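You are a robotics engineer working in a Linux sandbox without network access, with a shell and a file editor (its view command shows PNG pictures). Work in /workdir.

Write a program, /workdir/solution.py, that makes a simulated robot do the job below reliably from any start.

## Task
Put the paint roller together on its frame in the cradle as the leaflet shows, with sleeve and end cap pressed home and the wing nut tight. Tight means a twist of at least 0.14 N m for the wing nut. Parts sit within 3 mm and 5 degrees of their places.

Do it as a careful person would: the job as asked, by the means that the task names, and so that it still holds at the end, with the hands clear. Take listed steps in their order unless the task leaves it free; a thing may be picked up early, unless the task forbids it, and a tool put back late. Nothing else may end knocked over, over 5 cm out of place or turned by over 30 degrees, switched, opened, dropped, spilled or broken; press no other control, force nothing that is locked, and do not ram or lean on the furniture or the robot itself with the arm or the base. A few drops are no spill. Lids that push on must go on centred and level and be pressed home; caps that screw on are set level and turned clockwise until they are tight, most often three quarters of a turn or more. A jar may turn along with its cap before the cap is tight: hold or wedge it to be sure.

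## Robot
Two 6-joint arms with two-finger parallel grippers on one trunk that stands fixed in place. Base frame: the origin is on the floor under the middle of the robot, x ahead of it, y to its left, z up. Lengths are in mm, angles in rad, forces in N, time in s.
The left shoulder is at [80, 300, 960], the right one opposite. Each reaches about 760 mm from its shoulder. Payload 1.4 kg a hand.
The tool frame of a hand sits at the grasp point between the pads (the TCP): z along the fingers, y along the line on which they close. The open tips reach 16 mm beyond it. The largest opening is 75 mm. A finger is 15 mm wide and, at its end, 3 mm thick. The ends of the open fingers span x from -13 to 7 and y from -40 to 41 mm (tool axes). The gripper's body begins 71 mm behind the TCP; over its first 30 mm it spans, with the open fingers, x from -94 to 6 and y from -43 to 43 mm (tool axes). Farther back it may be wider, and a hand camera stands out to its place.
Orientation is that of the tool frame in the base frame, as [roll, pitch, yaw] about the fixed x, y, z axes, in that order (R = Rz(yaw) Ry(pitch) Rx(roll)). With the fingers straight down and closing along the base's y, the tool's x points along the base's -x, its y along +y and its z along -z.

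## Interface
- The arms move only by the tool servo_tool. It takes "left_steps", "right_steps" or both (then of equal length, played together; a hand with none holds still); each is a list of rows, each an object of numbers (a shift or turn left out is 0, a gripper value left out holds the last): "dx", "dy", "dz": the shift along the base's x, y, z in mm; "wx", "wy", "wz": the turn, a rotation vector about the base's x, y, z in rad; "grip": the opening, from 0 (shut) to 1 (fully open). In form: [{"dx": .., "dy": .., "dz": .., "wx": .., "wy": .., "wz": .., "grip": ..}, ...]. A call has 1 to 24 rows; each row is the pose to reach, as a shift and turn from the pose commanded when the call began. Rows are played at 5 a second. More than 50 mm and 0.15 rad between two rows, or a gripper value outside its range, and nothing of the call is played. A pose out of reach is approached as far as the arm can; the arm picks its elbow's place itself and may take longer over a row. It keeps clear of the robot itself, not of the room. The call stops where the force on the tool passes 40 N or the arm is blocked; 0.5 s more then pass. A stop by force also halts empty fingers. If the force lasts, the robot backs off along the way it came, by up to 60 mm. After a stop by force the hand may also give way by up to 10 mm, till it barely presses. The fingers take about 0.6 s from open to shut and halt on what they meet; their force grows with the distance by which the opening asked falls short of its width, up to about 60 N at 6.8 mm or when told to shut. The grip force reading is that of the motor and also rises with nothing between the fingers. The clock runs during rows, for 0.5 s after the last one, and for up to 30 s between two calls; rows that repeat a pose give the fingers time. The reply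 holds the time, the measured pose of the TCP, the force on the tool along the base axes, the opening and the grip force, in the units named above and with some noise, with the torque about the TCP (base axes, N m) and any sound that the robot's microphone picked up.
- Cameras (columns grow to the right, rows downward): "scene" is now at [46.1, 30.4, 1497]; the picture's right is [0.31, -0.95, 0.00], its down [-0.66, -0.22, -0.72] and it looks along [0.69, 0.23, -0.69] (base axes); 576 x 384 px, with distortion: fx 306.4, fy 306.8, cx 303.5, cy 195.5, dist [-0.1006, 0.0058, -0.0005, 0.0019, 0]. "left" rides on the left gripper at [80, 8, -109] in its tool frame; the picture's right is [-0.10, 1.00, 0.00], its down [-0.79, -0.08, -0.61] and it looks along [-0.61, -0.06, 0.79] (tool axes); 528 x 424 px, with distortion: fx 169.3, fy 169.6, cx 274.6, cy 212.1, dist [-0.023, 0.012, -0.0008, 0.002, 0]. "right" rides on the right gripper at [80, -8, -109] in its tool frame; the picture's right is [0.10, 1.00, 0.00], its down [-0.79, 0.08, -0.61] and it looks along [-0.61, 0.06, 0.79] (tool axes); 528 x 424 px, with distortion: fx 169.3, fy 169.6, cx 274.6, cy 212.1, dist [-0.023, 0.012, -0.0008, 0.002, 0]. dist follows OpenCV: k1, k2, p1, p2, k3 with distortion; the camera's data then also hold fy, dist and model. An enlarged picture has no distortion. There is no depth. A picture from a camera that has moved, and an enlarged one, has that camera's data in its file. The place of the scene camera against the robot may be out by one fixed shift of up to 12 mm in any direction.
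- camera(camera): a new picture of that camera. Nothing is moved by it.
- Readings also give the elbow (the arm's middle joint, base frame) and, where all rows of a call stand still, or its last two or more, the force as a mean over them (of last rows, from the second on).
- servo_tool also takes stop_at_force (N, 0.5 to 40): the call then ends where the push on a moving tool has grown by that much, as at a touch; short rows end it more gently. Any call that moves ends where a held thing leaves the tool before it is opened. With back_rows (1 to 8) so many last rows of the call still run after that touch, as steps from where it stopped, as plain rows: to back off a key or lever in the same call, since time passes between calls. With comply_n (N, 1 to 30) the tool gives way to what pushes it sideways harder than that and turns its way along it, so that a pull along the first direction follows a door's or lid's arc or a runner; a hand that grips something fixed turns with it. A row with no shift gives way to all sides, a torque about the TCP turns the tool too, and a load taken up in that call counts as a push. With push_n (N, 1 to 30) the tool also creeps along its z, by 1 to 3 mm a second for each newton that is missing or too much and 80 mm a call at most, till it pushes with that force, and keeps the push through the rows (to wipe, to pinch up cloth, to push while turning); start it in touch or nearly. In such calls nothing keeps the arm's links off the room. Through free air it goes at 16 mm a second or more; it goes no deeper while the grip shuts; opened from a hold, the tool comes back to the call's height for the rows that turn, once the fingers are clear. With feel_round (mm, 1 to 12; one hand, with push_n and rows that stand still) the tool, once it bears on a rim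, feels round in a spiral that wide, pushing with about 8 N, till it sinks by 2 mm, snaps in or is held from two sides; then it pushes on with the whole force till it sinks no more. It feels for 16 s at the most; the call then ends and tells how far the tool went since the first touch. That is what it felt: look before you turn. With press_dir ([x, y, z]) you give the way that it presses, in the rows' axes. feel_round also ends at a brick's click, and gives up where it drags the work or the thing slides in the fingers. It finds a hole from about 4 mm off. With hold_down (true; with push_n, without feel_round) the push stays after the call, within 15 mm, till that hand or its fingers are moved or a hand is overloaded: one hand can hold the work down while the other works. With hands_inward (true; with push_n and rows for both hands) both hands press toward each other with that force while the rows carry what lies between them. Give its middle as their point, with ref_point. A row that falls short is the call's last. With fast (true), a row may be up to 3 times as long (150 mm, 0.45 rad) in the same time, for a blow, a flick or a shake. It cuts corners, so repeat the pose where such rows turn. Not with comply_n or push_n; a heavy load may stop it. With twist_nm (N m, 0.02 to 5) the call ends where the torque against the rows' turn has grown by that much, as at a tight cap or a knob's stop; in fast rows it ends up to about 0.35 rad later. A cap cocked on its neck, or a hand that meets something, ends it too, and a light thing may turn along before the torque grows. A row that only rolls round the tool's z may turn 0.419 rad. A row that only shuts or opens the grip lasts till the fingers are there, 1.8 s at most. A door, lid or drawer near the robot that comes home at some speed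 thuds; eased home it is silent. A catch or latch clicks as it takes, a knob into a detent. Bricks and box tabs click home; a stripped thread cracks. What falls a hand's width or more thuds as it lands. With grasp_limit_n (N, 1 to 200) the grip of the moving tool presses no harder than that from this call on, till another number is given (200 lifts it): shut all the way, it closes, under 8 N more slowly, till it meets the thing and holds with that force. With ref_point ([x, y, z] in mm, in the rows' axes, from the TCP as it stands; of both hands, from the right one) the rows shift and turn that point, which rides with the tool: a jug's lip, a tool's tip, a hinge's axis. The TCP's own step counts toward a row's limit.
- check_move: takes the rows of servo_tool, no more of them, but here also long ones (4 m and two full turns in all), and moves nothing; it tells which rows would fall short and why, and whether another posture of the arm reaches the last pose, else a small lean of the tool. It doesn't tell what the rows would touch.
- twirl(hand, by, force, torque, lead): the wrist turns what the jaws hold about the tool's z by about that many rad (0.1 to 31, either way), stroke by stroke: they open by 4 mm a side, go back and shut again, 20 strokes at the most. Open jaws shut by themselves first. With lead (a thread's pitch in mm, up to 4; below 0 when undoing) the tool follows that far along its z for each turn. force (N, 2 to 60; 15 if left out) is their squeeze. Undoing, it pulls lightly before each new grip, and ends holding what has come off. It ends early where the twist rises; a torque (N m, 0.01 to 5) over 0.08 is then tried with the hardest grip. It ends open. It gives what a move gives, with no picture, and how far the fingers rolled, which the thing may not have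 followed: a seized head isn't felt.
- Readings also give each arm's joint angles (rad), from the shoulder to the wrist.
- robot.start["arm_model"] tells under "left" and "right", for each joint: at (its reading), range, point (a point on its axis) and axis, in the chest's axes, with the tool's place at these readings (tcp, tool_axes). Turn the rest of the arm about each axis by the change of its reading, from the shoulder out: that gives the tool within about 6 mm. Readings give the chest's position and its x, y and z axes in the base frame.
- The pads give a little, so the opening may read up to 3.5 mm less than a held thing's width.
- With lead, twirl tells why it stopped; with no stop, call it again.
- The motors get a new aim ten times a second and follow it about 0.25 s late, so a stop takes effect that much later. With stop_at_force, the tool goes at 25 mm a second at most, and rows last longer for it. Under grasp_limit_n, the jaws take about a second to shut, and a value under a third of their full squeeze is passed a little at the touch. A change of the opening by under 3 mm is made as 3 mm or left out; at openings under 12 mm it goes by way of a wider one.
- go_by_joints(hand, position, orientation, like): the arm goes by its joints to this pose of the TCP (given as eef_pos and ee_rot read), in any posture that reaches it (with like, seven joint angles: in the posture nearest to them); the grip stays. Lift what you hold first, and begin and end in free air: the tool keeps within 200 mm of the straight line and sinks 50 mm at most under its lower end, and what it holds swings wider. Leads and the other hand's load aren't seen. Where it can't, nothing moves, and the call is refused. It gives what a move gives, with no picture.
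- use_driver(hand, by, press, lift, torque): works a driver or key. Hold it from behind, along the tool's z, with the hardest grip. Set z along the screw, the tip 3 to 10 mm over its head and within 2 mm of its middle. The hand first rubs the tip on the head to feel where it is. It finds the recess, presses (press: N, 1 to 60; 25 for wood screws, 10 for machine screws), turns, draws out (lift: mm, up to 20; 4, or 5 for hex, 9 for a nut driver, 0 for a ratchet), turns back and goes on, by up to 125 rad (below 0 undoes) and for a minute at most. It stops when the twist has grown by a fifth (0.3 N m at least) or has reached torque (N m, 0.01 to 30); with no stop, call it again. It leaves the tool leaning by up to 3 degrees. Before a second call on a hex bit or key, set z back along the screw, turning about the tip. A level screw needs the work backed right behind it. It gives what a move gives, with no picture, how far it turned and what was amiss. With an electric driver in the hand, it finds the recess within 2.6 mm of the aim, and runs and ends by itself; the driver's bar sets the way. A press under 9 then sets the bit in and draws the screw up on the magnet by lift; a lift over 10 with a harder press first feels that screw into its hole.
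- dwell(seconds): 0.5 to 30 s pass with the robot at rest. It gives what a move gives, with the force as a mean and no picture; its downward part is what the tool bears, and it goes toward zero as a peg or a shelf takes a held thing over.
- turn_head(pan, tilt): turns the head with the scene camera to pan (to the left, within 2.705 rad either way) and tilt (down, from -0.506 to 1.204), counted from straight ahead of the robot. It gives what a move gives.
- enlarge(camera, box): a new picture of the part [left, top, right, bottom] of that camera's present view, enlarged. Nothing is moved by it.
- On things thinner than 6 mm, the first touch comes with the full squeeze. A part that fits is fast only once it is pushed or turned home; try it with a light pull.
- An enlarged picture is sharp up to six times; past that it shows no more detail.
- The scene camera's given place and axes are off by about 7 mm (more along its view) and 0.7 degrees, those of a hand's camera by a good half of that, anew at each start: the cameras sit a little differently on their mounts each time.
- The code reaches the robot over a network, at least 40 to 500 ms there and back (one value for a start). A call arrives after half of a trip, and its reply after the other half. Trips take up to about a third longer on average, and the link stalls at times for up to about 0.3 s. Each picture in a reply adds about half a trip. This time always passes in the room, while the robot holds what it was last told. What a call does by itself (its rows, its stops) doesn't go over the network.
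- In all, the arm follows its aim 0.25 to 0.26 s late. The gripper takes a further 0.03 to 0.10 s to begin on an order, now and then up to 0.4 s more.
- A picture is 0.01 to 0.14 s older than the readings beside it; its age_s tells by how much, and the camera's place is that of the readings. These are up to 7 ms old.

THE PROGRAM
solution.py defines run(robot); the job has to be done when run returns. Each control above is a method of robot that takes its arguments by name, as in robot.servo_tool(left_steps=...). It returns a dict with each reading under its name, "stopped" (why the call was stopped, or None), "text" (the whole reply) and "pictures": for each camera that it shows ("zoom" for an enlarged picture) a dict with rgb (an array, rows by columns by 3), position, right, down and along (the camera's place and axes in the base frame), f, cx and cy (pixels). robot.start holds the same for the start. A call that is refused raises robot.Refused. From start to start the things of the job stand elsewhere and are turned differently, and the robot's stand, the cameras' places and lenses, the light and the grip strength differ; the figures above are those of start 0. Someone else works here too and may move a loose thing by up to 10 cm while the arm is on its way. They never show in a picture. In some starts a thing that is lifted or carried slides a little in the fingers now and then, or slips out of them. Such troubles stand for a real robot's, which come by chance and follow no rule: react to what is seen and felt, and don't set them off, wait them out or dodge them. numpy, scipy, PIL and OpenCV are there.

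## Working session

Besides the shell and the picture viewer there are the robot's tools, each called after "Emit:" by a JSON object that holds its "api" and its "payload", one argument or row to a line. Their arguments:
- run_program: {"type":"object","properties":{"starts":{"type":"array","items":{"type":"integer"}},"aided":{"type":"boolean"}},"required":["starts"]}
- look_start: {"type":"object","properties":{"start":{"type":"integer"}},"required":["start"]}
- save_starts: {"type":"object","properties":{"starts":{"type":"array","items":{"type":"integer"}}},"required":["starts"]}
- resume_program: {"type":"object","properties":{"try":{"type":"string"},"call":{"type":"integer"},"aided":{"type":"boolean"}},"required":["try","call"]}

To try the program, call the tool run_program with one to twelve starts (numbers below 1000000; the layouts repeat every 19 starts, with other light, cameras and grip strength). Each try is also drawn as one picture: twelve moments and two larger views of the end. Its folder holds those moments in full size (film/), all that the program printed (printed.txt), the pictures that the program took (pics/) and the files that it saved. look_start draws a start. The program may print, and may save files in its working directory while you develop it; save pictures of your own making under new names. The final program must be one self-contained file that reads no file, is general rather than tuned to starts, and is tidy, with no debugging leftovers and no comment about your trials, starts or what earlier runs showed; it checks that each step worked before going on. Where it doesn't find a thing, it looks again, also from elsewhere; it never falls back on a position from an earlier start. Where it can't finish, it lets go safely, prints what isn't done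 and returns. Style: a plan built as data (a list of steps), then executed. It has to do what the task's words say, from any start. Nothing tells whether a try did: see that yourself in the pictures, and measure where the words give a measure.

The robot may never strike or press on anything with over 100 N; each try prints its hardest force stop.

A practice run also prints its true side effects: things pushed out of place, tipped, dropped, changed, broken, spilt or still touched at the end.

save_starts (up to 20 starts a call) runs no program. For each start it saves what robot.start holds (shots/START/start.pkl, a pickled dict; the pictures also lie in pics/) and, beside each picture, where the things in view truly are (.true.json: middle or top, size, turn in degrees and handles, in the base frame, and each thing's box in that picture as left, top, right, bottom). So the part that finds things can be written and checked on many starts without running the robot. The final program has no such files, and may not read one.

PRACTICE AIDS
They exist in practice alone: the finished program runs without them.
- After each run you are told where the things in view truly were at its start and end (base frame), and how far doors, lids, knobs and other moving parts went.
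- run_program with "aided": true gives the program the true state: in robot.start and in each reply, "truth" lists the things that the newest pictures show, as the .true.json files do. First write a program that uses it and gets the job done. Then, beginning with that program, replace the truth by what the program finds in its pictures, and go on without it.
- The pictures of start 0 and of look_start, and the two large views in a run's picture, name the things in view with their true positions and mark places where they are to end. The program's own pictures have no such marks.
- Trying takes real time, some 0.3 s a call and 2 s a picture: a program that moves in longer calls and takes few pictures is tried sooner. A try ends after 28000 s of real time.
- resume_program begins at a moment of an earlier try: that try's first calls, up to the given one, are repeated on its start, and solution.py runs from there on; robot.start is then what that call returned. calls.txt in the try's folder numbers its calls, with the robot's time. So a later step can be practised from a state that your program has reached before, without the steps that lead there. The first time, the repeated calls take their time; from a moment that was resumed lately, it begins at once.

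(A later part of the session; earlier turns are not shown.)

View /workdir/v/m1.png

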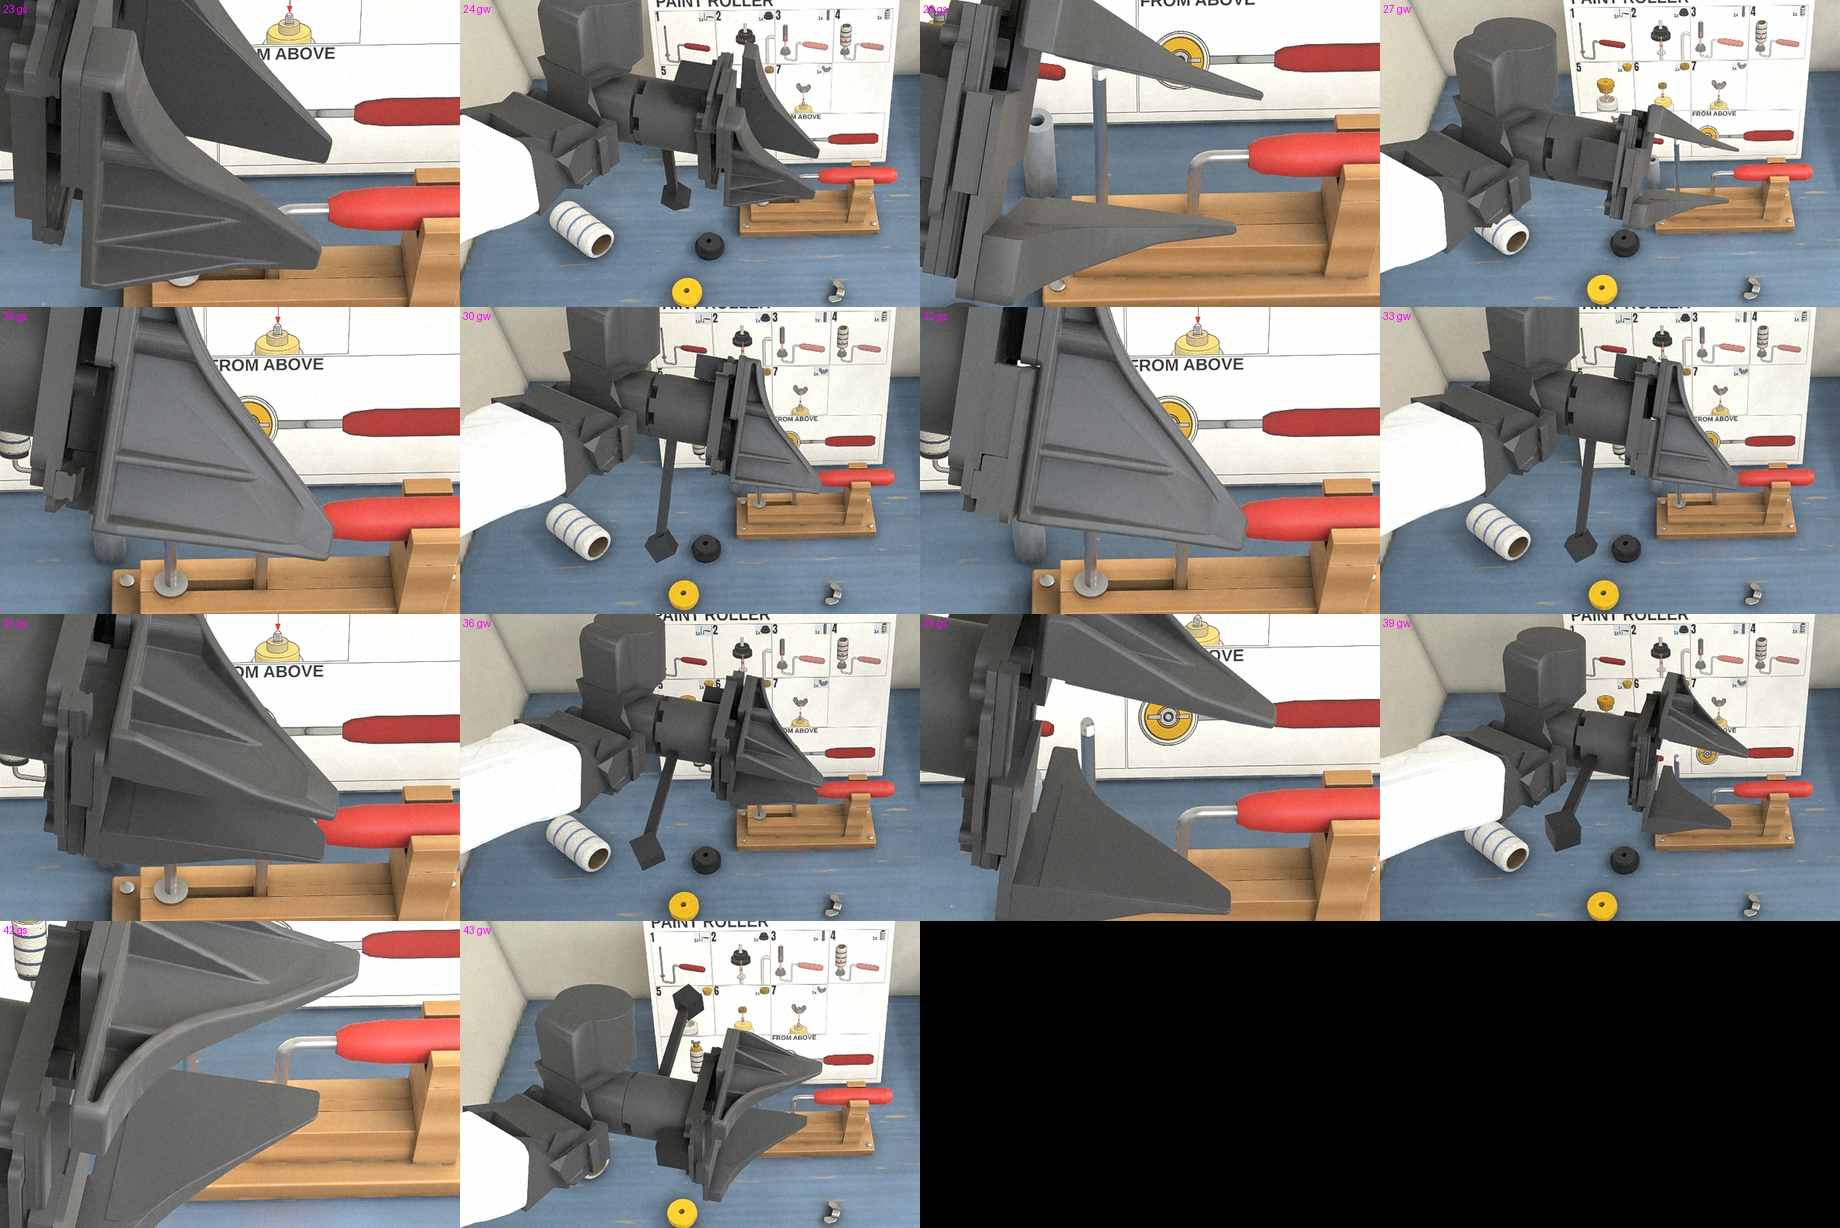

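```bash
cd /workdir; ls -la; ls src runs
```

```text
total 220
drwxr-xr-x  8 agent agent  4096 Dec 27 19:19 .
drwxr-xr-x 22 root  root   4096 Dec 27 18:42 ..
-rw-r--r--  1 agent agent   585 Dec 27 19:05 a2.py
-rw-r--r--  1 agent agent   298 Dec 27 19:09 a3.py
-rw-r--r--  1 agent agent  4442 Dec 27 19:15 ba.py
-rw-r--r--  1 agent agent 75866 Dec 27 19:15 ba_out.pkl
-rw-r--r--  1 agent agent  2626 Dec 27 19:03 base2.py
-rw-r--r--  1 agent agent  2456 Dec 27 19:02 base_exp.py
-rw-r--r--  1 agent agent  4541 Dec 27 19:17 dimfit.py
-rw-r--r--  1 agent agent  1917 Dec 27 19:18 dimfit2.py
-rw-r--r--  1 agent agent  1173 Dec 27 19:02 e1.py
-rw-r--r--  1 agent agent   664 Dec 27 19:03 e2.py
-rw-r--r--  1 agent agent  2418 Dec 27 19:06 e3.py
-rw-r--r--  1 agent agent  4335 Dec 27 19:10 e4.py
-rw-r--r--  1 agent agent  1602 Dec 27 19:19 e5.py
-rw-r--r--  1 agent agent  5082 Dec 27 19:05 explib.py
-rw-r--r--  1 agent agent  3174 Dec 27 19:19 fingerfit.py
-rw-r--r--  1 agent agent  1975 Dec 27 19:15 fit_err.py
-rw-r--r--  1 agent agent  1909 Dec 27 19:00 kin.py
-rw-r--r--  1 agent agent   678 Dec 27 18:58 montage.py
drwxr-xr-x  2 agent agent  4096 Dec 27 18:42 pics
drwxr-xr-x 15 agent agent  4096 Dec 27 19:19 runs
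drwxr-xr-x 21 agent agent  4096 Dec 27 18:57 shots
-rw-r--r--  1 agent agent   856 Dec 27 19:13 show.py
-rw-r--r--  1 agent agent  6684 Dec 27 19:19 solution.py
drwxr-xr-x  2 agent agent  4096 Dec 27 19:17 src
drwxr-xr-x  3 agent agent  4096 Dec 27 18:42 start0
-rw-r--r--  1 agent agent   975 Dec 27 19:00 t1.py
-rw-r--r--  1 agent agent   488 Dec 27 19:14 t2.py
-rw-r--r--  1 agent agent  1126 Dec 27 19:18 t3.py
drwxr-xr-x  2 agent agent  4096 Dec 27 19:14 v
runs:
002_start2
003_start2
004_start2
005_start2
006_start16
006_start2
007_start16
007_start17
007_start2
008_start16
008_start17
008_start18
008_start2

src:
p1_geometry.py
p3_vision.py
```

```bash
cd /workdir; cat src/p1_geometry.py; cat src/p3_vision.py
```

```text
"""Assembles the paint roller on its frame: hub, spacer tube, sleeve, end cap, bush and wing nut.

The arms are soft and their readings are off, so all work goes by sight.  The outlines of known
shapes are fitted in the pictures, and one Kalman filter keeps the poses of the things together
with the errors of the arms and cameras.  Lengths are in mm, angles in rad, poses 4 x 4 matrices.
"""
import itertools

import cv2
import numpy as np
from scipy.spatial import ConvexHull
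from scipy.spatial.transform import Rotation

X, Y, Z = np.eye(3)
DEG = np.pi / 180
HANDS = ("left", "right")


# ------------------------------------------------------------------------------------- geometry

def norm(v):
    return float(np.sqrt(np.sum(np.square(v))))


def unit(v):
    return v / np.maximum(np.linalg.norm(v, axis=-1, keepdims=True), 1e-12)


def rot(v):
    return cv2.Rodrigues(np.asarray(v, float))[0]


def rotvec(R):
    return Rotation.from_matrix(R).as_rotvec()


def angle(a, b):
    return float(np.arctan2(norm(np.cross(a, b)), np.dot(a, b)))


def wrap(a, period=2 * np.pi):
    return (a + period / 2) % period - period / 2


def swing(a, b):
    """The smallest rotation that takes direction a to direction b."""
    return rot(unit(np.cross(a, b)) * angle(a, b))


def pose(p=(0, 0, 0), R=np.eye(3)):
    T = np.eye(4)
    T[:3, :3], T[:3, 3] = R, p
    return T


def turn(v):
    return pose(R=rot(v))


def nudge(d):
    """The pose of a shift d[:3] and a rotation vector d[3:]."""
    return pose(d[:3], rot(d[3:]))


def offset(A, B):
    """The nudge that takes pose A to pose B, in the axes of A."""
    D = inv(A) @ B
    return np.r_[D[:3, 3], rotvec(D[:3, :3])]


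def inv(T):
    return pose(-T[:3, :3].T @ T[:3, 3], T[:3, :3].T)


def apply(T, points):
    return np.asarray(points, float) @ T[:3, :3].T + T[:3, 3]


def lean(heading, tilt, roll=0.0):
    """The tool's axes with the fingers tilted from straight down toward a heading."""
    return rot(Z * heading) @ rot(Y * (np.pi - tilt)) @ rot(Z * roll)


def lathe(*profile, sides=48):
    """The corners of a body of revolution about z with a profile of (radius, height)."""
    a = np.arange(sides) * 2 * np.pi / sides
    return np.array([(r * np.cos(t), r * np.sin(t), z) for r, z in profile for t in a])


def box(xs, ys, zs):
    return np.array(list(itertools.product(xs, ys, zs)), float)


class Solid:
    """A union of convex pieces, each given by its corners, with points along their edges.

    Bores are (radius, height, facing) of a round mouth in a face that looks up (1) or down (-1).
    With creases, sharp edges count as outline even where both their faces are in view.
    """

    def __init__(self, *pieces, bores=(), creases=False, spacing=0.8):
        self.corners = np.vstack(pieces)
        self.centre = (self.corners.min(0) + self.corners.max(0)) / 2
        self.radius = np.linalg.norm(self.corners - self.centre, axis=1).max()
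        self.planes, rows = [], []
        for corners in pieces:
            hull = ConvexHull(corners)
            self.planes.append(np.unique(hull.equations.round(5), axis=0))
            for i, j in itertools.product(range(len(hull.simplices)), range(3)):
                k = hull.neighbors[i, j]
                n1, n2 = hull.equations[i, :3], hull.equations[k, :3]
                if k > i and n1 @ n2 < 0.9999:
                    a, b = corners[np.delete(hull.simplices[i], j)]
                    count = max(1, round(norm(b - a) / spacing))
                    points = a + np.outer((np.arange(count) + 0.5) / count, b - a)
                    rows.append(np.c_[points, np.tile(np.r_[unit(b - a), n1, n2], (count, 1))])
        for radius, height, facing in bores:
            points = lathe((radius, height), sides=40)
            rows.append(np.c_[points, unit(np.cross(Z, points)), np.tile(np.r_[Z, Z] * facing, (40, 1))])
        self.points, self.along, self.side1, self.side2 = np.split(np.vstack(rows), 4, axis=1)
        bend = (self.side1 * self.side2).sum(1)
        self.marked = (bend > 0.99999) | (creases & (bend < 0.3))

    def outline(self, eye):
        """Points of the outline as seen from eye, with their directions and outward normals."""
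        view = unit(eye - self.points)
        a, b = (view * self.side1).sum(1), (view * self.side2).sum(1)
        keep = (a * b < 0) | (self.marked & (np.minimum(a, b) > 0.2))
        points, along, out = self.points[keep], self.along[keep], unit((self.side1 + self.side2)[keep])
        keep = ~self.hides(eye, points + 0.1 * out)
        return points[keep], along[keep], out[keep]

    def hides(self, eye, points, margin=0.0):
        """Whether the solid, grown by margin, lies between the eye and each point."""
        hidden = np.zeros(len(points), bool)
        for planes in self.planes:
            start = planes[:, :3] @ eye + planes[:, 3] - margin
            slope = (points - eye) @ planes[:, :3].T
            t = -start / np.where(np.abs(slope) < 1e-9, 1e-9, slope)
            enter = np.where(slope < 0, t, 0).max(1, initial=0)
            hidden |= enter < np.where(slope < 0, 1, t).min(1, initial=1)
        return hidden


# --------------------------------------------------------------------------------------- vision

class Picture:
    """A picture with its lens.  Camera axes: x to the right, y down, z along the view."""

    def __init__(self, camera, data):
        self.camera, self.rgb = camera, data["rgb"]
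        self.size = np.array(self.rgb.shape[1::-1])
        axes = np.c_[data["right"], data["down"], data["along"]]
        self.reported = pose(data["position"], Rotation.from_matrix(axes).as_matrix())
        self.f = np.array([data["f"], data.get("fy", data["f"])])
        self.c = np.array([data["cx"], data["cy"]])
        self.dist = np.array(data.get("dist", np.zeros(5)), float)
        self.smooth = cv2.GaussianBlur(self.rgb.astype(np.float32), (0, 0), 0.8)

    def project(self, points):
        depth = np.maximum(points[..., 2], 0.3 * np.linalg.norm(points, axis=-1))
        x, y = points[..., 0] / depth, points[..., 1] / depth
        k1, k2, p1, p2, _ = self.dist
        r2 = np.minimum(x * x + y * y, 4.5)
        gain = 1 + k1 * r2 + k2 * r2 * r2
        u = x * gain + 2 * p1 * x * y + p2 * (r2 + 2 * x * x)
        v = y * gain + 2 * p2 * x * y + p1 * (r2 + 2 * y * y)
        return np.stack([u, v], -1) * self.f + self.c

    def rays(self, pixels):
        seen = (np.reshape(pixels, (-1, 1, 2)) - self.c) / self.f
        flat = cv2.undistortPoints(seen, np.eye(3), self.dist).reshape(-1, 2)
        return unit(np.c_[flat, np.ones(len(flat))])

    def contains(self, pixels, margin=0):
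        return np.all((pixels >= margin) & (pixels <= self.size - 1 - margin), axis=-1)

    def colours(self, pixels):
        pixels = pixels.astype(np.float32)
        return cv2.remap(self.smooth, pixels[..., 0], pixels[..., 1], cv2.INTER_LINEAR,
                         borderMode=cv2.BORDER_REPLICATE)


class Outline:
    """The outline that a solid at pose T (camera axes) shows in a picture, past other solids."""

    def __init__(self, picture, solid, T, others, most=300):
        self.picture, self.T = picture, T
        points, along, out = solid.outline(inv(T)[:3, 3])
        pixels = picture.project(apply(T, points))
        keep = np.flatnonzero(picture.contains(pixels, 4) & (apply(T, points)[:, 2] > 20))
        keep = keep[np.unique((pixels[keep] // 4) @ [1, 4096], return_index=True)[1]]
        keep = keep[::max(1, int(np.ceil(len(keep) / most)))]
        for other, place, margin in others:
            back = inv(place)
            keep = keep[~other.hides(back[:3, 3], apply(back @ T, points[keep]), margin)]
        self.points, self.pixels = points[keep], pixels[keep]
        tangent = unit(self.shifted(0.1 * along[keep]))
        normal = tangent[:, ::-1] * [1, -1]
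        self.normals = normal * np.where((normal * self.shifted(0.1 * out[keep])).sum(1) < 0, -1, 1)[:, None]

    def __len__(self):
        return len(self.points)

    def shifted(self, shift):
        return self.picture.project(apply(self.T, self.points + shift)) - self.pixels

    def slopes(self):
        """How far each point moves along its normal for each of the six nudges of the solid."""
        shifts = [np.tile(a, (len(self), 1)) for a in np.eye(3)] + [np.cross(a, self.points) for a in np.eye(3)]
        return np.stack([(self.shifted(1e-3 * s) * self.normals).sum(1) * 1e3 for s in shifts], 1)

    def profiles(self, steps):
        """The colours across the outline, at these steps along the normals."""
        lines = self.pixels[:, None] + steps[:, None] * self.normals[:, None]
        tangent = (self.normals[:, ::-1] * [1, -1])[:, None]
        return sum(self.picture.colours(lines + k * tangent) for k in (-1.2, 0, 1.2)) / 3

    def edges(self, reach):
        """For each point, the distance to the likeliest edge within reach and its contrast."""
        steps = np.arange(-np.ceil(reach) - 2, np.ceil(reach) + 2.1, 0.5)
        colours = self.profiles(steps)
        contrast = np.linalg.norm(colours[:, 2:] - colours[:, :-2], axis=2)
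        a, b, c = contrast[:, :-2], contrast[:, 1:-1], contrast[:, 2:]
        steps = steps[2:-2]
        merit = np.where((b >= a) & (b > c), b / (b + 15), 0) * np.exp(-(steps / reach) ** 2)
        best = (np.arange(len(self)), merit.argmax(1))
        a, b, c = a[best], b[best], c[best]
        fine = np.clip(0.5 * (a - c) / np.minimum(a - 2 * b + c, -1e-6), -0.5, 0.5)
        return steps[best[1]] + 0.5 * fine, np.where(merit[best] > 0, b, 0)
```

```bash
cd /workdir; cat base_exp.py base2.py e5.py; cat show.py
```

```text
import numpy as np, pickle, time
from PIL import Image
from scipy.spatial.transform import Rotation as Rot
def rotv(v): return Rot.from_rotvec(np.asarray(v,float)).as_matrix()
def logR(R): return Rot.from_matrix(R).as_rotvec()
def rpy(e): return Rot.from_euler('xyz',e).as_matrix()
def toolR(az,tilt,roll=0):
    R0=np.array([[-1,0,0],[0,1,0],[0,0,-1.]])
    return rotv([0,0,np.radians(az)])@rotv([0,-np.radians(tilt),0])@R0@rotv([0,0,np.radians(roll)])
np.set_printoptions(precision=2,suppress=True,linewidth=160)
class Bot:
    def __init__(s,robot):
        s.r=robot; s.last=dict(robot.start); s.log=[]; s.n=0
        s.cmd={h:s.pose(h) for h in ('left','right')}
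    def pose(s,h): return np.array(s.last[h+'_eef_pos'],float),rpy(s.last[h+'_ee_rot'])
    def call(s,name,tag='',**k):
        r=getattr(s.r,name)(**k); s.n+=1
        s.last.update({a:b for a,b in r.items()})
        e={a:b for a,b in r.items() if a!='pictures'}; e.update(name=name,tag=tag,n=s.n,cmd={h:(v[0].copy(),v[1].copy()) for h,v in s.cmd.items()},state={a:b for a,b in s.last.items() if a not in('pictures','text','arm_model','truth')})
        e['pictures']=r.get('pictures',{})
        s.log.append(e); return r
    def save(s): pickle.dump(s.log,open('log.pkl','wb'))
    def go(s,h,p,R,grip=None,step=40,astep=.13,hold=0,**k):
        while True:
            p0,R0=s.cmd[h]; d=np.array(p,float)-p0; w=logR(R@R0.T)
            n=int(max(1,np.ceil(np.linalg.norm(d)/step),np.ceil(np.linalg.norm(w)/astep)))
            m=min(n,24-hold); rows=[]
            for i in list(range(1,m+1))+[m]*hold:
                f=i/n; row=dict(zip(('dx','dy','dz','wx','wy','wz'),map(float,np.r_[d*f,w*f])))
                if grip is not None: row['grip']=grip
                rows.append(row)
            s.cmd[h]=(p0+d*m/n,rotv(w*m/n)@R0)
            r=s.call('servo_tool',**{h+'_steps':rows},**k)
            if r['stopped']: print('STOP',r['stopped']); s.cmd[h]=s.pose(h); return r
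            if m==n: return r
    def err(s,h):
        p,R=s.pose(h); return p-s.cmd[h][0],np.degrees(logR(R@s.cmd[h][1].T))
def project(pic,P):
    d=np.asarray(P,float)-pic['position']; x=d@pic['right']/(d@pic['along']); y=d@pic['down']/(d@pic['along'])
    if 'dist' in pic:
        k1,k2,p1,p2,k3=pic['dist']; r2=x*x+y*y; g=1+k1*r2+k2*r2*r2+k3*r2**3
        x,y=x*g+2*p1*x*y+p2*(r2+2*x*x),y*g+p1*(r2+2*y*y)+2*p2*x*y
    return np.stack([pic['f']*x+pic['cx'],pic.get('fy',pic['f'])*y+pic['cy']],-1)
JI=[0,1,3,4,5,6]
class Arm:
    def __init__(s,start,hand):
        m=start['arm_model'][hand]
        c=np.array(start['chest position']);
        s.at=np.array(m['at'])[JI]; s.rng=np.array(m['range'])[JI]
        s.pt=np.array(m['point'])[JI]+c; s.ax=np.array(m['axis'])[JI]
        s.ax/=np.linalg.norm(s.ax,axis=1)[:,None]
        s.tcp=np.array(m['tcp'])+c; s.R=Rot.from_matrix(np.array(m['tool_axes']).T).as_matrix()
    def fk(s,q,full=False):
        R=np.eye(3);t=np.zeros(3);P=[];A=[]
        for i in range(6):
            p=R@s.pt[i]+t; a=R@s.ax[i]; P.append(p);A.append(a)
            Q=rotv(a*(q[i]-s.at[i])); R=Q@R; t=Q@(t-p)+p
        if full: return R@s.tcp+t,R@s.R,np.array(P),np.array(A)
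        return R@s.tcp+t,R@s.R
    def jac(s,q):
        p,R,P,A=s.fk(q,True)
        return np.vstack([np.cross(A,p-P).T,A.T])
    def ik(s,p,R,q0=None,it=60):
        q=(s.at if q0 is None else np.array(q0)).copy()
        for k in range(it):
            a,B,P,A=s.fk(q,True)
            e=np.r_[p-a,200*logR(R@B.T)]
            if np.linalg.norm(e)<.01: return q,True
            Jm=np.vstack([np.cross(A,a-P).T,200*A.T])
            d=np.linalg.solve(Jm.T@Jm+30*np.eye(6),Jm.T@e)
            d*=min(1,.4/np.abs(d).max())
            q=np.clip(q+d,s.rng[:,0],s.rng[:,1])
        return q,False
class JBot(Bot):
    def __init__(s,robot,start=None):
        Bot.__init__(s,robot); s.arm={h:Arm(start or robot.start,h) for h in s.cmd}
        s.qc={h:s.q(h) for h in s.cmd}
    def q(s,h): return np.array(s.last[h+'_joint angles'])[JI]
    def goq(s,h,q,grip=None,hold=0,tag='',n=None,**k):
        A=s.arm[h]; q0=s.qc[h]; q=np.array(q,float)
        if n is None:
            n=1
            while True:
                Ps=[A.fk(q0+(q-q0)*i/n) for i in range(n+1)]
                if all(np.linalg.norm(a[0]-b[0])<45 and np.linalg.norm(logR(a[1]@b[1].T))<.14 for a,b in zip(Ps,Ps[1:])): break
                n+=1
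        return s.path(h,[q0+(q-q0)*i/n for i in range(1,n+1)]+[q]*hold,grip,tag,**k)
    def path(s,h,Q,grip=None,tag='',**k):
        A=s.arm[h]
        while Q:
            p0,R0=A.fk(s.qc[h]); rows=[]
            for qq in Q[:24]:
                p,R=A.fk(qq); row=dict(zip(('dx','dy','dz','wx','wy','wz'),map(float,np.r_[p-p0,logR(R@R0.T)])))
                if grip is not None: row['grip']=grip
                rows.append(row)
            s.qc[h]=np.array(Q[:24][-1]); Q=Q[24:]
            r=s.call('servo_tool',tag=tag,**{h+'_steps':rows},**k); s.log[-1]['qc']={a:b.copy() for a,b in s.qc.items()}
            if r['stopped']: print('STOP',r['stopped']); s.qc[h]=s.q(h); break
        return r
def zoom_at(b,cam,pic,P,half,tag):
    h=cam; 
    if cam!='scene':
        p,R=b.pose(h); s=8 if h=='left' else -8
        pic=dict(pic); p0,R0=pic['tool']; 
        M=R@R0.T
        pic.update(position=p+M@(pic['position']-p0),right=M@pic['right'],down=M@pic['down'],along=M@pic['along'])
    c=project(pic,P); H,W=pic['rgb'].shape[:2]; hx=half*W/H
    c=np.clip(c,[hx,half],[W-hx,H-half])
    return b.call('enlarge',tag=tag,camera=cam,box=[int(c[0]-hx),int(c[1]-half),int(c[0]+hx),int(c[1]+half)])
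def run(robot):
    b=JBot(robot); A=b.arm['left']
    try: work(b,robot,A)
    finally: b.save()
def work(b,robot,A):
    pics={h:dict(robot.start['pictures'][h],tool=b.pose(h)) for h in ('left','right')}; sc=robot.start['pictures']['scene']
    for h,y in (('left',1),('right',-1)):
        b.goq(h,b.arm[h].ik(np.array([420,y*300,1100.]),toolR(0,20))[0])
        b.goq(h,b.arm[h].ik(np.array([480,y*300,1150.]),toolR(0,70))[0])
        for g in (0,.3,.6,1):
            b.goq(h,b.qc[h],grip=g,hold=5); P,R=b.pose(h)
            zoom_at(b,h,pics[h],P+R@[0,0,-5],50 if g<1 else 60,'own '+h)
    if abs(robot.start['head pan, tilt'][0]+0.03)<0.005:
        b.goq('right',b.arm['right'].ik(np.array([350,-400,1100.]),toolR(-10,20))[0])
        for roll,g in [(0,.6),(45,.6),(-45,.6),(-45,0),(-90,.3),(-110,1),(90,1)]:
            q,ok=A.ik(np.array([340,-40,1120.]),toolR(-100,85,roll),[.6,.1,2,-.5,1,-np.radians(roll)]); print(ok,q)
            b.goq('left',q,grip=g,hold=4); P,R=b.pose('left')
            zoom_at(b,'scene',sc,P+R@[-20,0,-25],40,'gs'); zoom_at(b,'scene',sc,P+R@[0,0,-100],100,'gw')
import sys,pickle,re
from PIL import Image, ImageDraw
def sheet(ims,out,cols=3,scale=1.0):
    w=int(max(i.width for _,i in ims)*scale);h=int(max(i.height for _,i in ims)*scale)
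    W=Image.new('RGB',(w*cols,h*((len(ims)+cols-1)//cols)))
    for k,(t,im) in enumerate(ims):
        if scale!=1: im=im.resize((int(im.width*scale),int(im.height*scale)),Image.LANCZOS)
        ImageDraw.Draw(im).text((3,3),t,fill=(255,0,255))
        W.paste(im,((k%cols)*w,(k//cols)*h))
    W.save(out)
if __name__=='__main__':
    L=pickle.load(open(sys.argv[1]+'/log.pkl','rb'))
    ims=[(f"{e['n']} {e['tag']}",Image.fromarray(list(e['pictures'].values())[0]['rgb'])) for e in L if e['pictures'] and re.fullmatch(sys.argv[2],e['tag'])]
    a=sys.argv[6] if len(sys.argv)>6 else ':'
    ims=eval('ims[%s]'%a)
    sheet(ims,sys.argv[3],int(sys.argv[4]),float(sys.argv[5]))
```

```bash
cd /workdir; cat dimfit.py dimfit2.py fingerfit.py; cat runs/008_start2/printed.txt | head -30
```

```text
exec(open('src/p1_geometry.py').read()); exec(open('src/p3_vision.py').read())
import pickle,sys
from PIL import Image, ImageDraw
from show import sheet
np.set_printoptions(precision=2,suppress=True,linewidth=160)
def draw(pic,solid,T,others=(),im=None,col=(255,0,0)):
    im=im or Image.fromarray(pic.rgb); d=ImageDraw.Draw(im)
    o=Outline(pic,solid,T,others,most=2000)
    for u,v in o.pixels: d.rectangle([u-.3,v-.3,u+.3,v+.3],fill=col)
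    return im
def coarse(pic,solid,T,R=70):
    best=None
    gx=cv2.Sobel(pic.smooth,cv2.CV_32F,1,0)/8; gy=cv2.Sobel(pic.smooth,cv2.CV_32F,0,1)/8
    for s in (.92,.96,1,1.04,1.08):
        T2=T.copy(); T2[:3,3]+=apply(T,solid.centre)*(s-1); o=Outline(pic,solid,T2,(),most=120)
        sh=np.stack(np.meshgrid(*[np.arange(-R,R+1,2)]*2),-1).reshape(-1,2)
        P=np.round(o.pixels[:,None]+sh).astype(int); P=np.clip(P,0,pic.size-1)
        g=np.linalg.norm(gx[P[...,1],P[...,0]]*o.normals[:,None,:1]+gy[P[...,1],P[...,0]]*o.normals[:,None,1:],axis=-1)
        sc=(g/(g+8)).mean(0); k=sc.argmax()
        if best is None or sc[k]>best[0]:
            c=apply(T2,solid.centre); n=pic.rays(pic.project(c)+sh[k])[0]; best=(sc[k],turn(rotvec(swing(c,n)))@T2)
    return best[1]
def joint_fit(make,p0,sig,pics,Ts,its=(10,8,6,5,4,3,3,2,2,2,2),others=None):
    p=np.array(p0,float); Ts=list(Ts); n=len(p); T0=list(Ts)
    for reach in its:
        S=make(p); free=[i for i in range(n) if sig[i]>0]
        Ss=[make(p+np.eye(n)[i]*.05) for i in free]; m=len(free)
        H=np.zeros((m+6*len(pics),)*2); g=np.zeros(len(H)); rms=[]
        for k,(pic,T) in enumerate(zip(pics,Ts)):
            o=Outline(pic,S,T,others[k] if others else (),most=600); d,c=o.edges(reach); w=c**2/(c**2+25)/(1+(d/(reach/4))**2)
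            J=np.zeros((len(o),len(H))); J[:,m+6*k:m+6*k+6]=o.slopes()
            for j,S2 in enumerate(Ss):
                P=S2.outline(inv(T)[:3,3])[0]; from scipy.spatial import cKDTree
                dd,ii=cKDTree(P).query(o.points); v=(o.shifted(P[ii]-o.points)*o.normals).sum(1)/.05; J[:,j]=np.where(dd<.15,v,0)
            H+=J.T@(J*w[:,None]); g+=J.T@(w*d); rms.append(np.median(np.abs(d)))
            W=np.diag(1/np.array([20,20,20,.04,.04,.04])**2); H[m+6*k:m+6*k+6,m+6*k:m+6*k+6]+=W; g[m+6*k:m+6*k+6]+=W@offset(T,T0[k])
        for j,i in enumerate(free): H[j,j]+=1/sig[i]**2; g[j]+=(p0[i]-p[i])/sig[i]**2
        x=np.linalg.solve(H,g)
        if reach<9: p[free]+=x[:m]
        Ts=[T@nudge(x[m+6*k:m+6*k+6]) for k,T in enumerate(Ts)]
    print('params',p,'sd',np.sqrt(np.diag(np.linalg.inv(H)))[:m],'med',np.array(rms))
    return p,Ts
def wing(pts,t,s): return np.array([(s*r,y,z) for r,z in pts for y in(-t,t)])
MODELS={
 'roller hub':(lambda p:Solid(lathe((p[0]-p[5],0),(p[0],p[5]),(p[0],p[1]-p[5]),(p[0]-p[5],p[1])),lathe((p[2],p[1]-1),(p[2],p[3]-p[6]),(p[2]-p[4],p[3])),spacing=.7),[25,11,18,24,1.2,.5,2.5],[0,2,2,1,1,.5,1],(500,86),0),
 'roller end cap':(lambda p:Solid(lathe((p[0]-.3,p[1]),(p[0],p[1]+.3),(p[0],p[3]-p[5]),(p[0]-p[5],p[3])),lathe((p[2]-p[4],0),(p[2],p[6]),(p[2],p[1]+1)),spacing=.7),[23,14,18,26,1.2,1.5,2.5],[0,2,2,1,1,.5,1],(407,116),0),
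 'spacer tube':(lambda p:Solid(lathe((p[0]-.3,0),(p[0],.3),(p[0],p[1]-.3),(p[0]-.3,p[1])),spacing=.7),[11,71.5],[0,2],(629,37),0),
 'brass bush':(lambda p:Solid(lathe((p[0]-p[2],0),(p[0],p[2]),(p[0],p[1]-p[2]),(p[0]-p[2],p[1])),spacing=.7),[11,9,.5],[0,2,.5],(440,-352),0),
 'roller sleeve':(lambda p:Solid(lathe((p[2],-p[1]),(p[3],-p[1]+p[4]),(p[0],-p[1]+p[5]),(p[0],p[1]-p[5]),(p[3],p[1]-p[4]),(p[2],p[1])),spacing=.7),[28,50,21,26,2,7],[2,0,2,2,1,2],None,pose((526,299,768),rot(Z*(-39+90)*DEG)@rot(Y*np.pi/2))),
 'wing nut':(lambda p:Solid(lathe((p[0]-.5,0),(p[0],.5),(p[0],p[1]-.5),(p[0]-.5,p[1])),*[wing(p[3:].reshape(-1,2),p[2],s) for s in(1,-1)],spacing=.5),[8.5,10,1.7,7,1,13,3,20,13,19.5,19,15,21,11.5,18,7,9],[0,1,.5,0,1,2,2,2,2,2,2,2,2,2,2,0,2],None,pose((406,-122,748.5),rot(Z*159*DEG)@rot(X*np.pi/2))@pose((0,0,-10.5))),
}
if __name__=='__main__':
    L=pickle.load(open('runs/007_start2/log.pkl','rb')); ims=[]
    for name in sys.argv[1:]:
        make,p0,sig,xy,W=MODELS[name]
        if xy: W=pose((*xy,740))
        pics=[Picture('h',e['pictures']['zoom']) for e in L if e['tag']==name]
        Ts=[coarse(pic,make(np.array(p0,float)),inv(pic.reported)@W) for pic in pics]
        print(name); p,Ts=joint_fit(make,p0,sig,pics,Ts)
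        for pic,T in zip(pics,Ts): print('   ',(pic.reported@T)[:3,3],(pic.reported@T)[:3,2]/DEG); ims.append((name,draw(pic,make(p),T)))
    sheet(ims,'v/m1.png',4,.9)
from dimfit import *
L=pickle.load(open('runs/007_start2/log.pkl','rb')); ims=[]
def pics_of(*tags): return [Picture('h',e['pictures']['zoom']) for e in L if e['tag'] in tags]
make=lambda p:Solid(lathe((p[0],0),(p[0],p[1])),*[wing(p[4:].reshape(-1,2),p[2],s) for s in(1,-1)],bores=[(p[3],0,-1),(p[3],p[1],1)],creases=True,spacing=.5)
p0=[8.5,10,2,5.2, 7,1.2,12.8,2.3,20,12,19.5,18,17.3,20.3,14.5,21,11,18.7,7,9];sig=[0,.5,.2,.5,0,1,1,1,.3,1,1,1,1,1,1,.3,1,1,0,1]
pics=pics_of('wing nut'); W=MODELS['wing nut'][4]
Ts=[coarse(pic,make(np.array(p0,float)),inv(pic.reported)@W) for pic in pics]
p,Ts=joint_fit(make,p0,sig,pics,Ts,its=(9,9,6,5,4,3,3,2,2,2,2))
for pic,T in zip(pics,Ts):
    print('   ',(pic.reported@T)[:3,3],(pic.reported@T)[:3,2]/DEG,(pic.reported@T)[:3,1]/DEG); c=pic.project(apply(T,[0,0,10.])).astype(int)
    big=Image.fromarray(pic.rgb).resize((528*2,424*2),Image.LANCZOS); d=ImageDraw.Draw(big)
    for u,v in Outline(pic,make(p),T,(),2000).pixels*2+.5: d.ellipse([u-1,v-1,u+1,v+1],fill=(255,0,0))
    ims.append(('nut',big.crop((2*c[0]-264,2*c[1]-212,2*c[0]+264,2*c[1]+212))))
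make=lambda p:Solid(lathe((p[2],-p[1]),(p[3],-p[1]+p[4]),(p[0],-p[1]+p[5]),(p[0],p[1]-p[5]),(p[3],p[1]-p[4]),(p[2],p[1])),spacing=.7)
p0=[28,50,24,26.3,1.5,5];sig=[1,0,2,2,1,2]; pics=pics_of('roller sleeve'); W=MODELS['roller sleeve'][4]
Ts=[coarse(pic,make(np.array(p0,float)),inv(pic.reported)@W) for pic in pics]
p,Ts=joint_fit(make,p0,sig,pics,Ts,its=(25,20,15,10,9,6,5,4,3,3,2,2,2,2))
for pic,T in zip(pics,Ts): print('   ',(pic.reported@T)[:3,3],(pic.reported@T)[:3,2]/DEG); ims.append(('sl',draw(pic,make(p),T)))
sheet(ims,'v/m1.png',4,.85)
# bore of sleeve
pic,T=pics[2],Ts[2]
for uv in [(92,104),(99,104),(158,173),(160,168),(275,35),(280,35)]:
    for zz in(50,-50):
        e=inv(T)[:3,3]; d=T[:3,:3].T@pic.rays(np.array(uv,float))[0]; P=e+d*(zz-e[2])/d[2]
        if norm(P[:2])<30: print(uv,P,norm(P[:2]))
from dimfit import *
from scipy.spatial import cKDTree
def tool(st,h): return pose(st[h+'_eef_pos'],Rotation.from_euler('xyz',st[h+'_ee_rot']).as_matrix())
def finger(p):
    s=[box(p[4*i:4*i+2],p[4*i+2:4*i+4],[z]) for i,z in enumerate((16,p[12],-50))]
    return np.vstack(s[:2]),np.vstack(s[1:])
def make(p,w): return Solid(*[(c+[0,w/2,0])*[1,s,1] for c in finger(p) for s in(1,-1)],spacing=.5)
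V=[]
for run,st in(('007_start17',17),('007_start2',2)):
    S=pickle.load(open(f'shots/{st}/start.pkl','rb'))
    M={h:inv(tool(S,h))@Picture(h,S['pictures'][h]).reported for h in HANDS}
    for e in pickle.load(open(f'runs/{run}/log.pkl','rb')):
        if not e['pictures']: continue
        pic=Picture('h',list(e['pictures'].values())[0]); s=e['state']
        if e['tag']=='own' or (st==2 and e['n'] in(17,36,39,48,51,62,65,79)):
            h='right' if 45<e['n']<66 and st==2 else 'left'; V.append([pic,inv(M[h]),s[h+'_width'],(st,h),None,e['n']])
        if e['tag']=='g' and e['n'] in(15,20,36,40,44,48): V.append([pic,inv(pic.reported)@tool(s,'left'),s['left_width'],e['n'],inv(M['right']),e['n']])
        if e['tag']=='gs' and e['n'] in(21,27,32,37): V.append([pic,inv(pic.reported)@tool(s,'left'),s['left_width'],e['n'],None,e['n']])
p0=np.array([-4,2,0,2, -19,4,0,6, -62,6,2,27, -3.]);sig=np.array([3,3,.2,1,5,3,.2,2,10,4,2,4,4.]);p=p0.copy()
keys=list(dict.fromkeys(v[3] for v in V)); D={k:np.eye(4) for k in keys}
for k in keys:
    v=[v for v in V if v[3]==k][0]
    if not isinstance(k,tuple):
        S=make(p,v[2]); T=v[1]
        if v[4] is not None:
            from types import SimpleNamespace
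        D[k]=inv(T)@coarse(v[0],S,T,R=30)
    else:
        T=v[1]; T2=coarse(v[0],make(p,v[2]),T,R=30); D[k]=pose((inv(T)@T2)[:3,3])
for reach in(20,16,14,12,10,8,8,6,6,5,4,4,3,3,2,2,2):
    n=len(p); H=np.zeros((n+6*len(keys),)*2); g=np.zeros(len(H)); med=[]; cache={}
    for pic,T,w,k,occ,_ in V:
        w=round(w,0) if w<1 else round(w,1)
        if w not in cache: cache[w]=[make(p,w)]+[make(p+np.eye(n)[i]*.05,w) for i in range(n)]
        S=cache[w][0]; T=T@D[k]; o=Outline(pic,S,T,[] if occ is None else [(make(p,75),occ,4)],most=500)
        d,c=o.edges(reach); wt=c**2/(c**2+50)/(1+(d/(reach/4))**2)*(o.points[:,2]>-48)
        J=np.zeros((len(o),len(H))); i=n+6*keys.index(k); J[:,i:i+6]=o.slopes()
        for j,S2 in enumerate(cache[w][1:]):
            dd,ii=cKDTree(S2.points).query(o.points); J[:,j]=np.where(dd<.1,(o.shifted(S2.points[ii]-o.points)*o.normals).sum(1)/.05,0)
        H+=J.T@(J*wt[:,None]); g+=J.T@(wt*d); med.append(np.median(np.abs(d)))
    for k in keys:
        i=n+6*keys.index(k); W=np.diag(1/np.array([3,3,3,.007,.007,.007] if isinstance(k,tuple) else [15,15,15,.02,.02,.02])**2)*4; H[i:i+6,i:i+6]+=W; g[i:i+6]+=W@offset(D[k],np.eye(4))
    H[:n,:n]+=np.diag(4/sig**2); g[:n]+=4*(p0-p)/sig**2
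    x=np.linalg.solve(H,g); p+=x[:n]
    for j,k in enumerate(keys): D[k]=D[k]@nudge(x[n+6*j:n+6*j+6])
print(p,np.array(med))
for k in keys: o=offset(np.eye(4),D[k]); print(k,o[:3],o[3:]/DEG)
sheet([(str(v[5]),draw(v[0],make(p,v[2]),v[1]@D[v[3]])) for v in V if v[5] in(12,15,17,20,21,32,37,40,44,48,50,79)],'v/m1.png',4,.8)
True [ 0.53  0.06  1.86 -0.1   0.37 -0.23]
True [ 0.56 -0.05  2.03 -0.18  0.39 -1.  ]
True [ 0.5   0.17  1.78 -0.11  0.34  0.53]
True [ 0.5   0.17  1.78 -0.11  0.34  0.53]
True [ 0.48  0.24  1.82 -0.21  0.32  1.3 ]
True [ 0.48  0.24  1.88 -0.27  0.32  1.65]
True [ 0.57 -0.07  2.17 -0.31  0.4  -1.78]
```

View /workdir/start0/pics/000_scene.png

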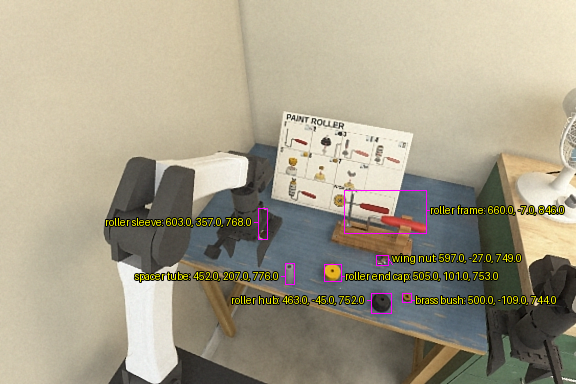

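```bash
cd /workdir; python3 show.py runs/008_start2 'g[sw]' v/m1.png 4 0.8; python3 show.py runs/008_start2 'own.*' v/m2.png 4 0.8
```

```text
(no output)
```

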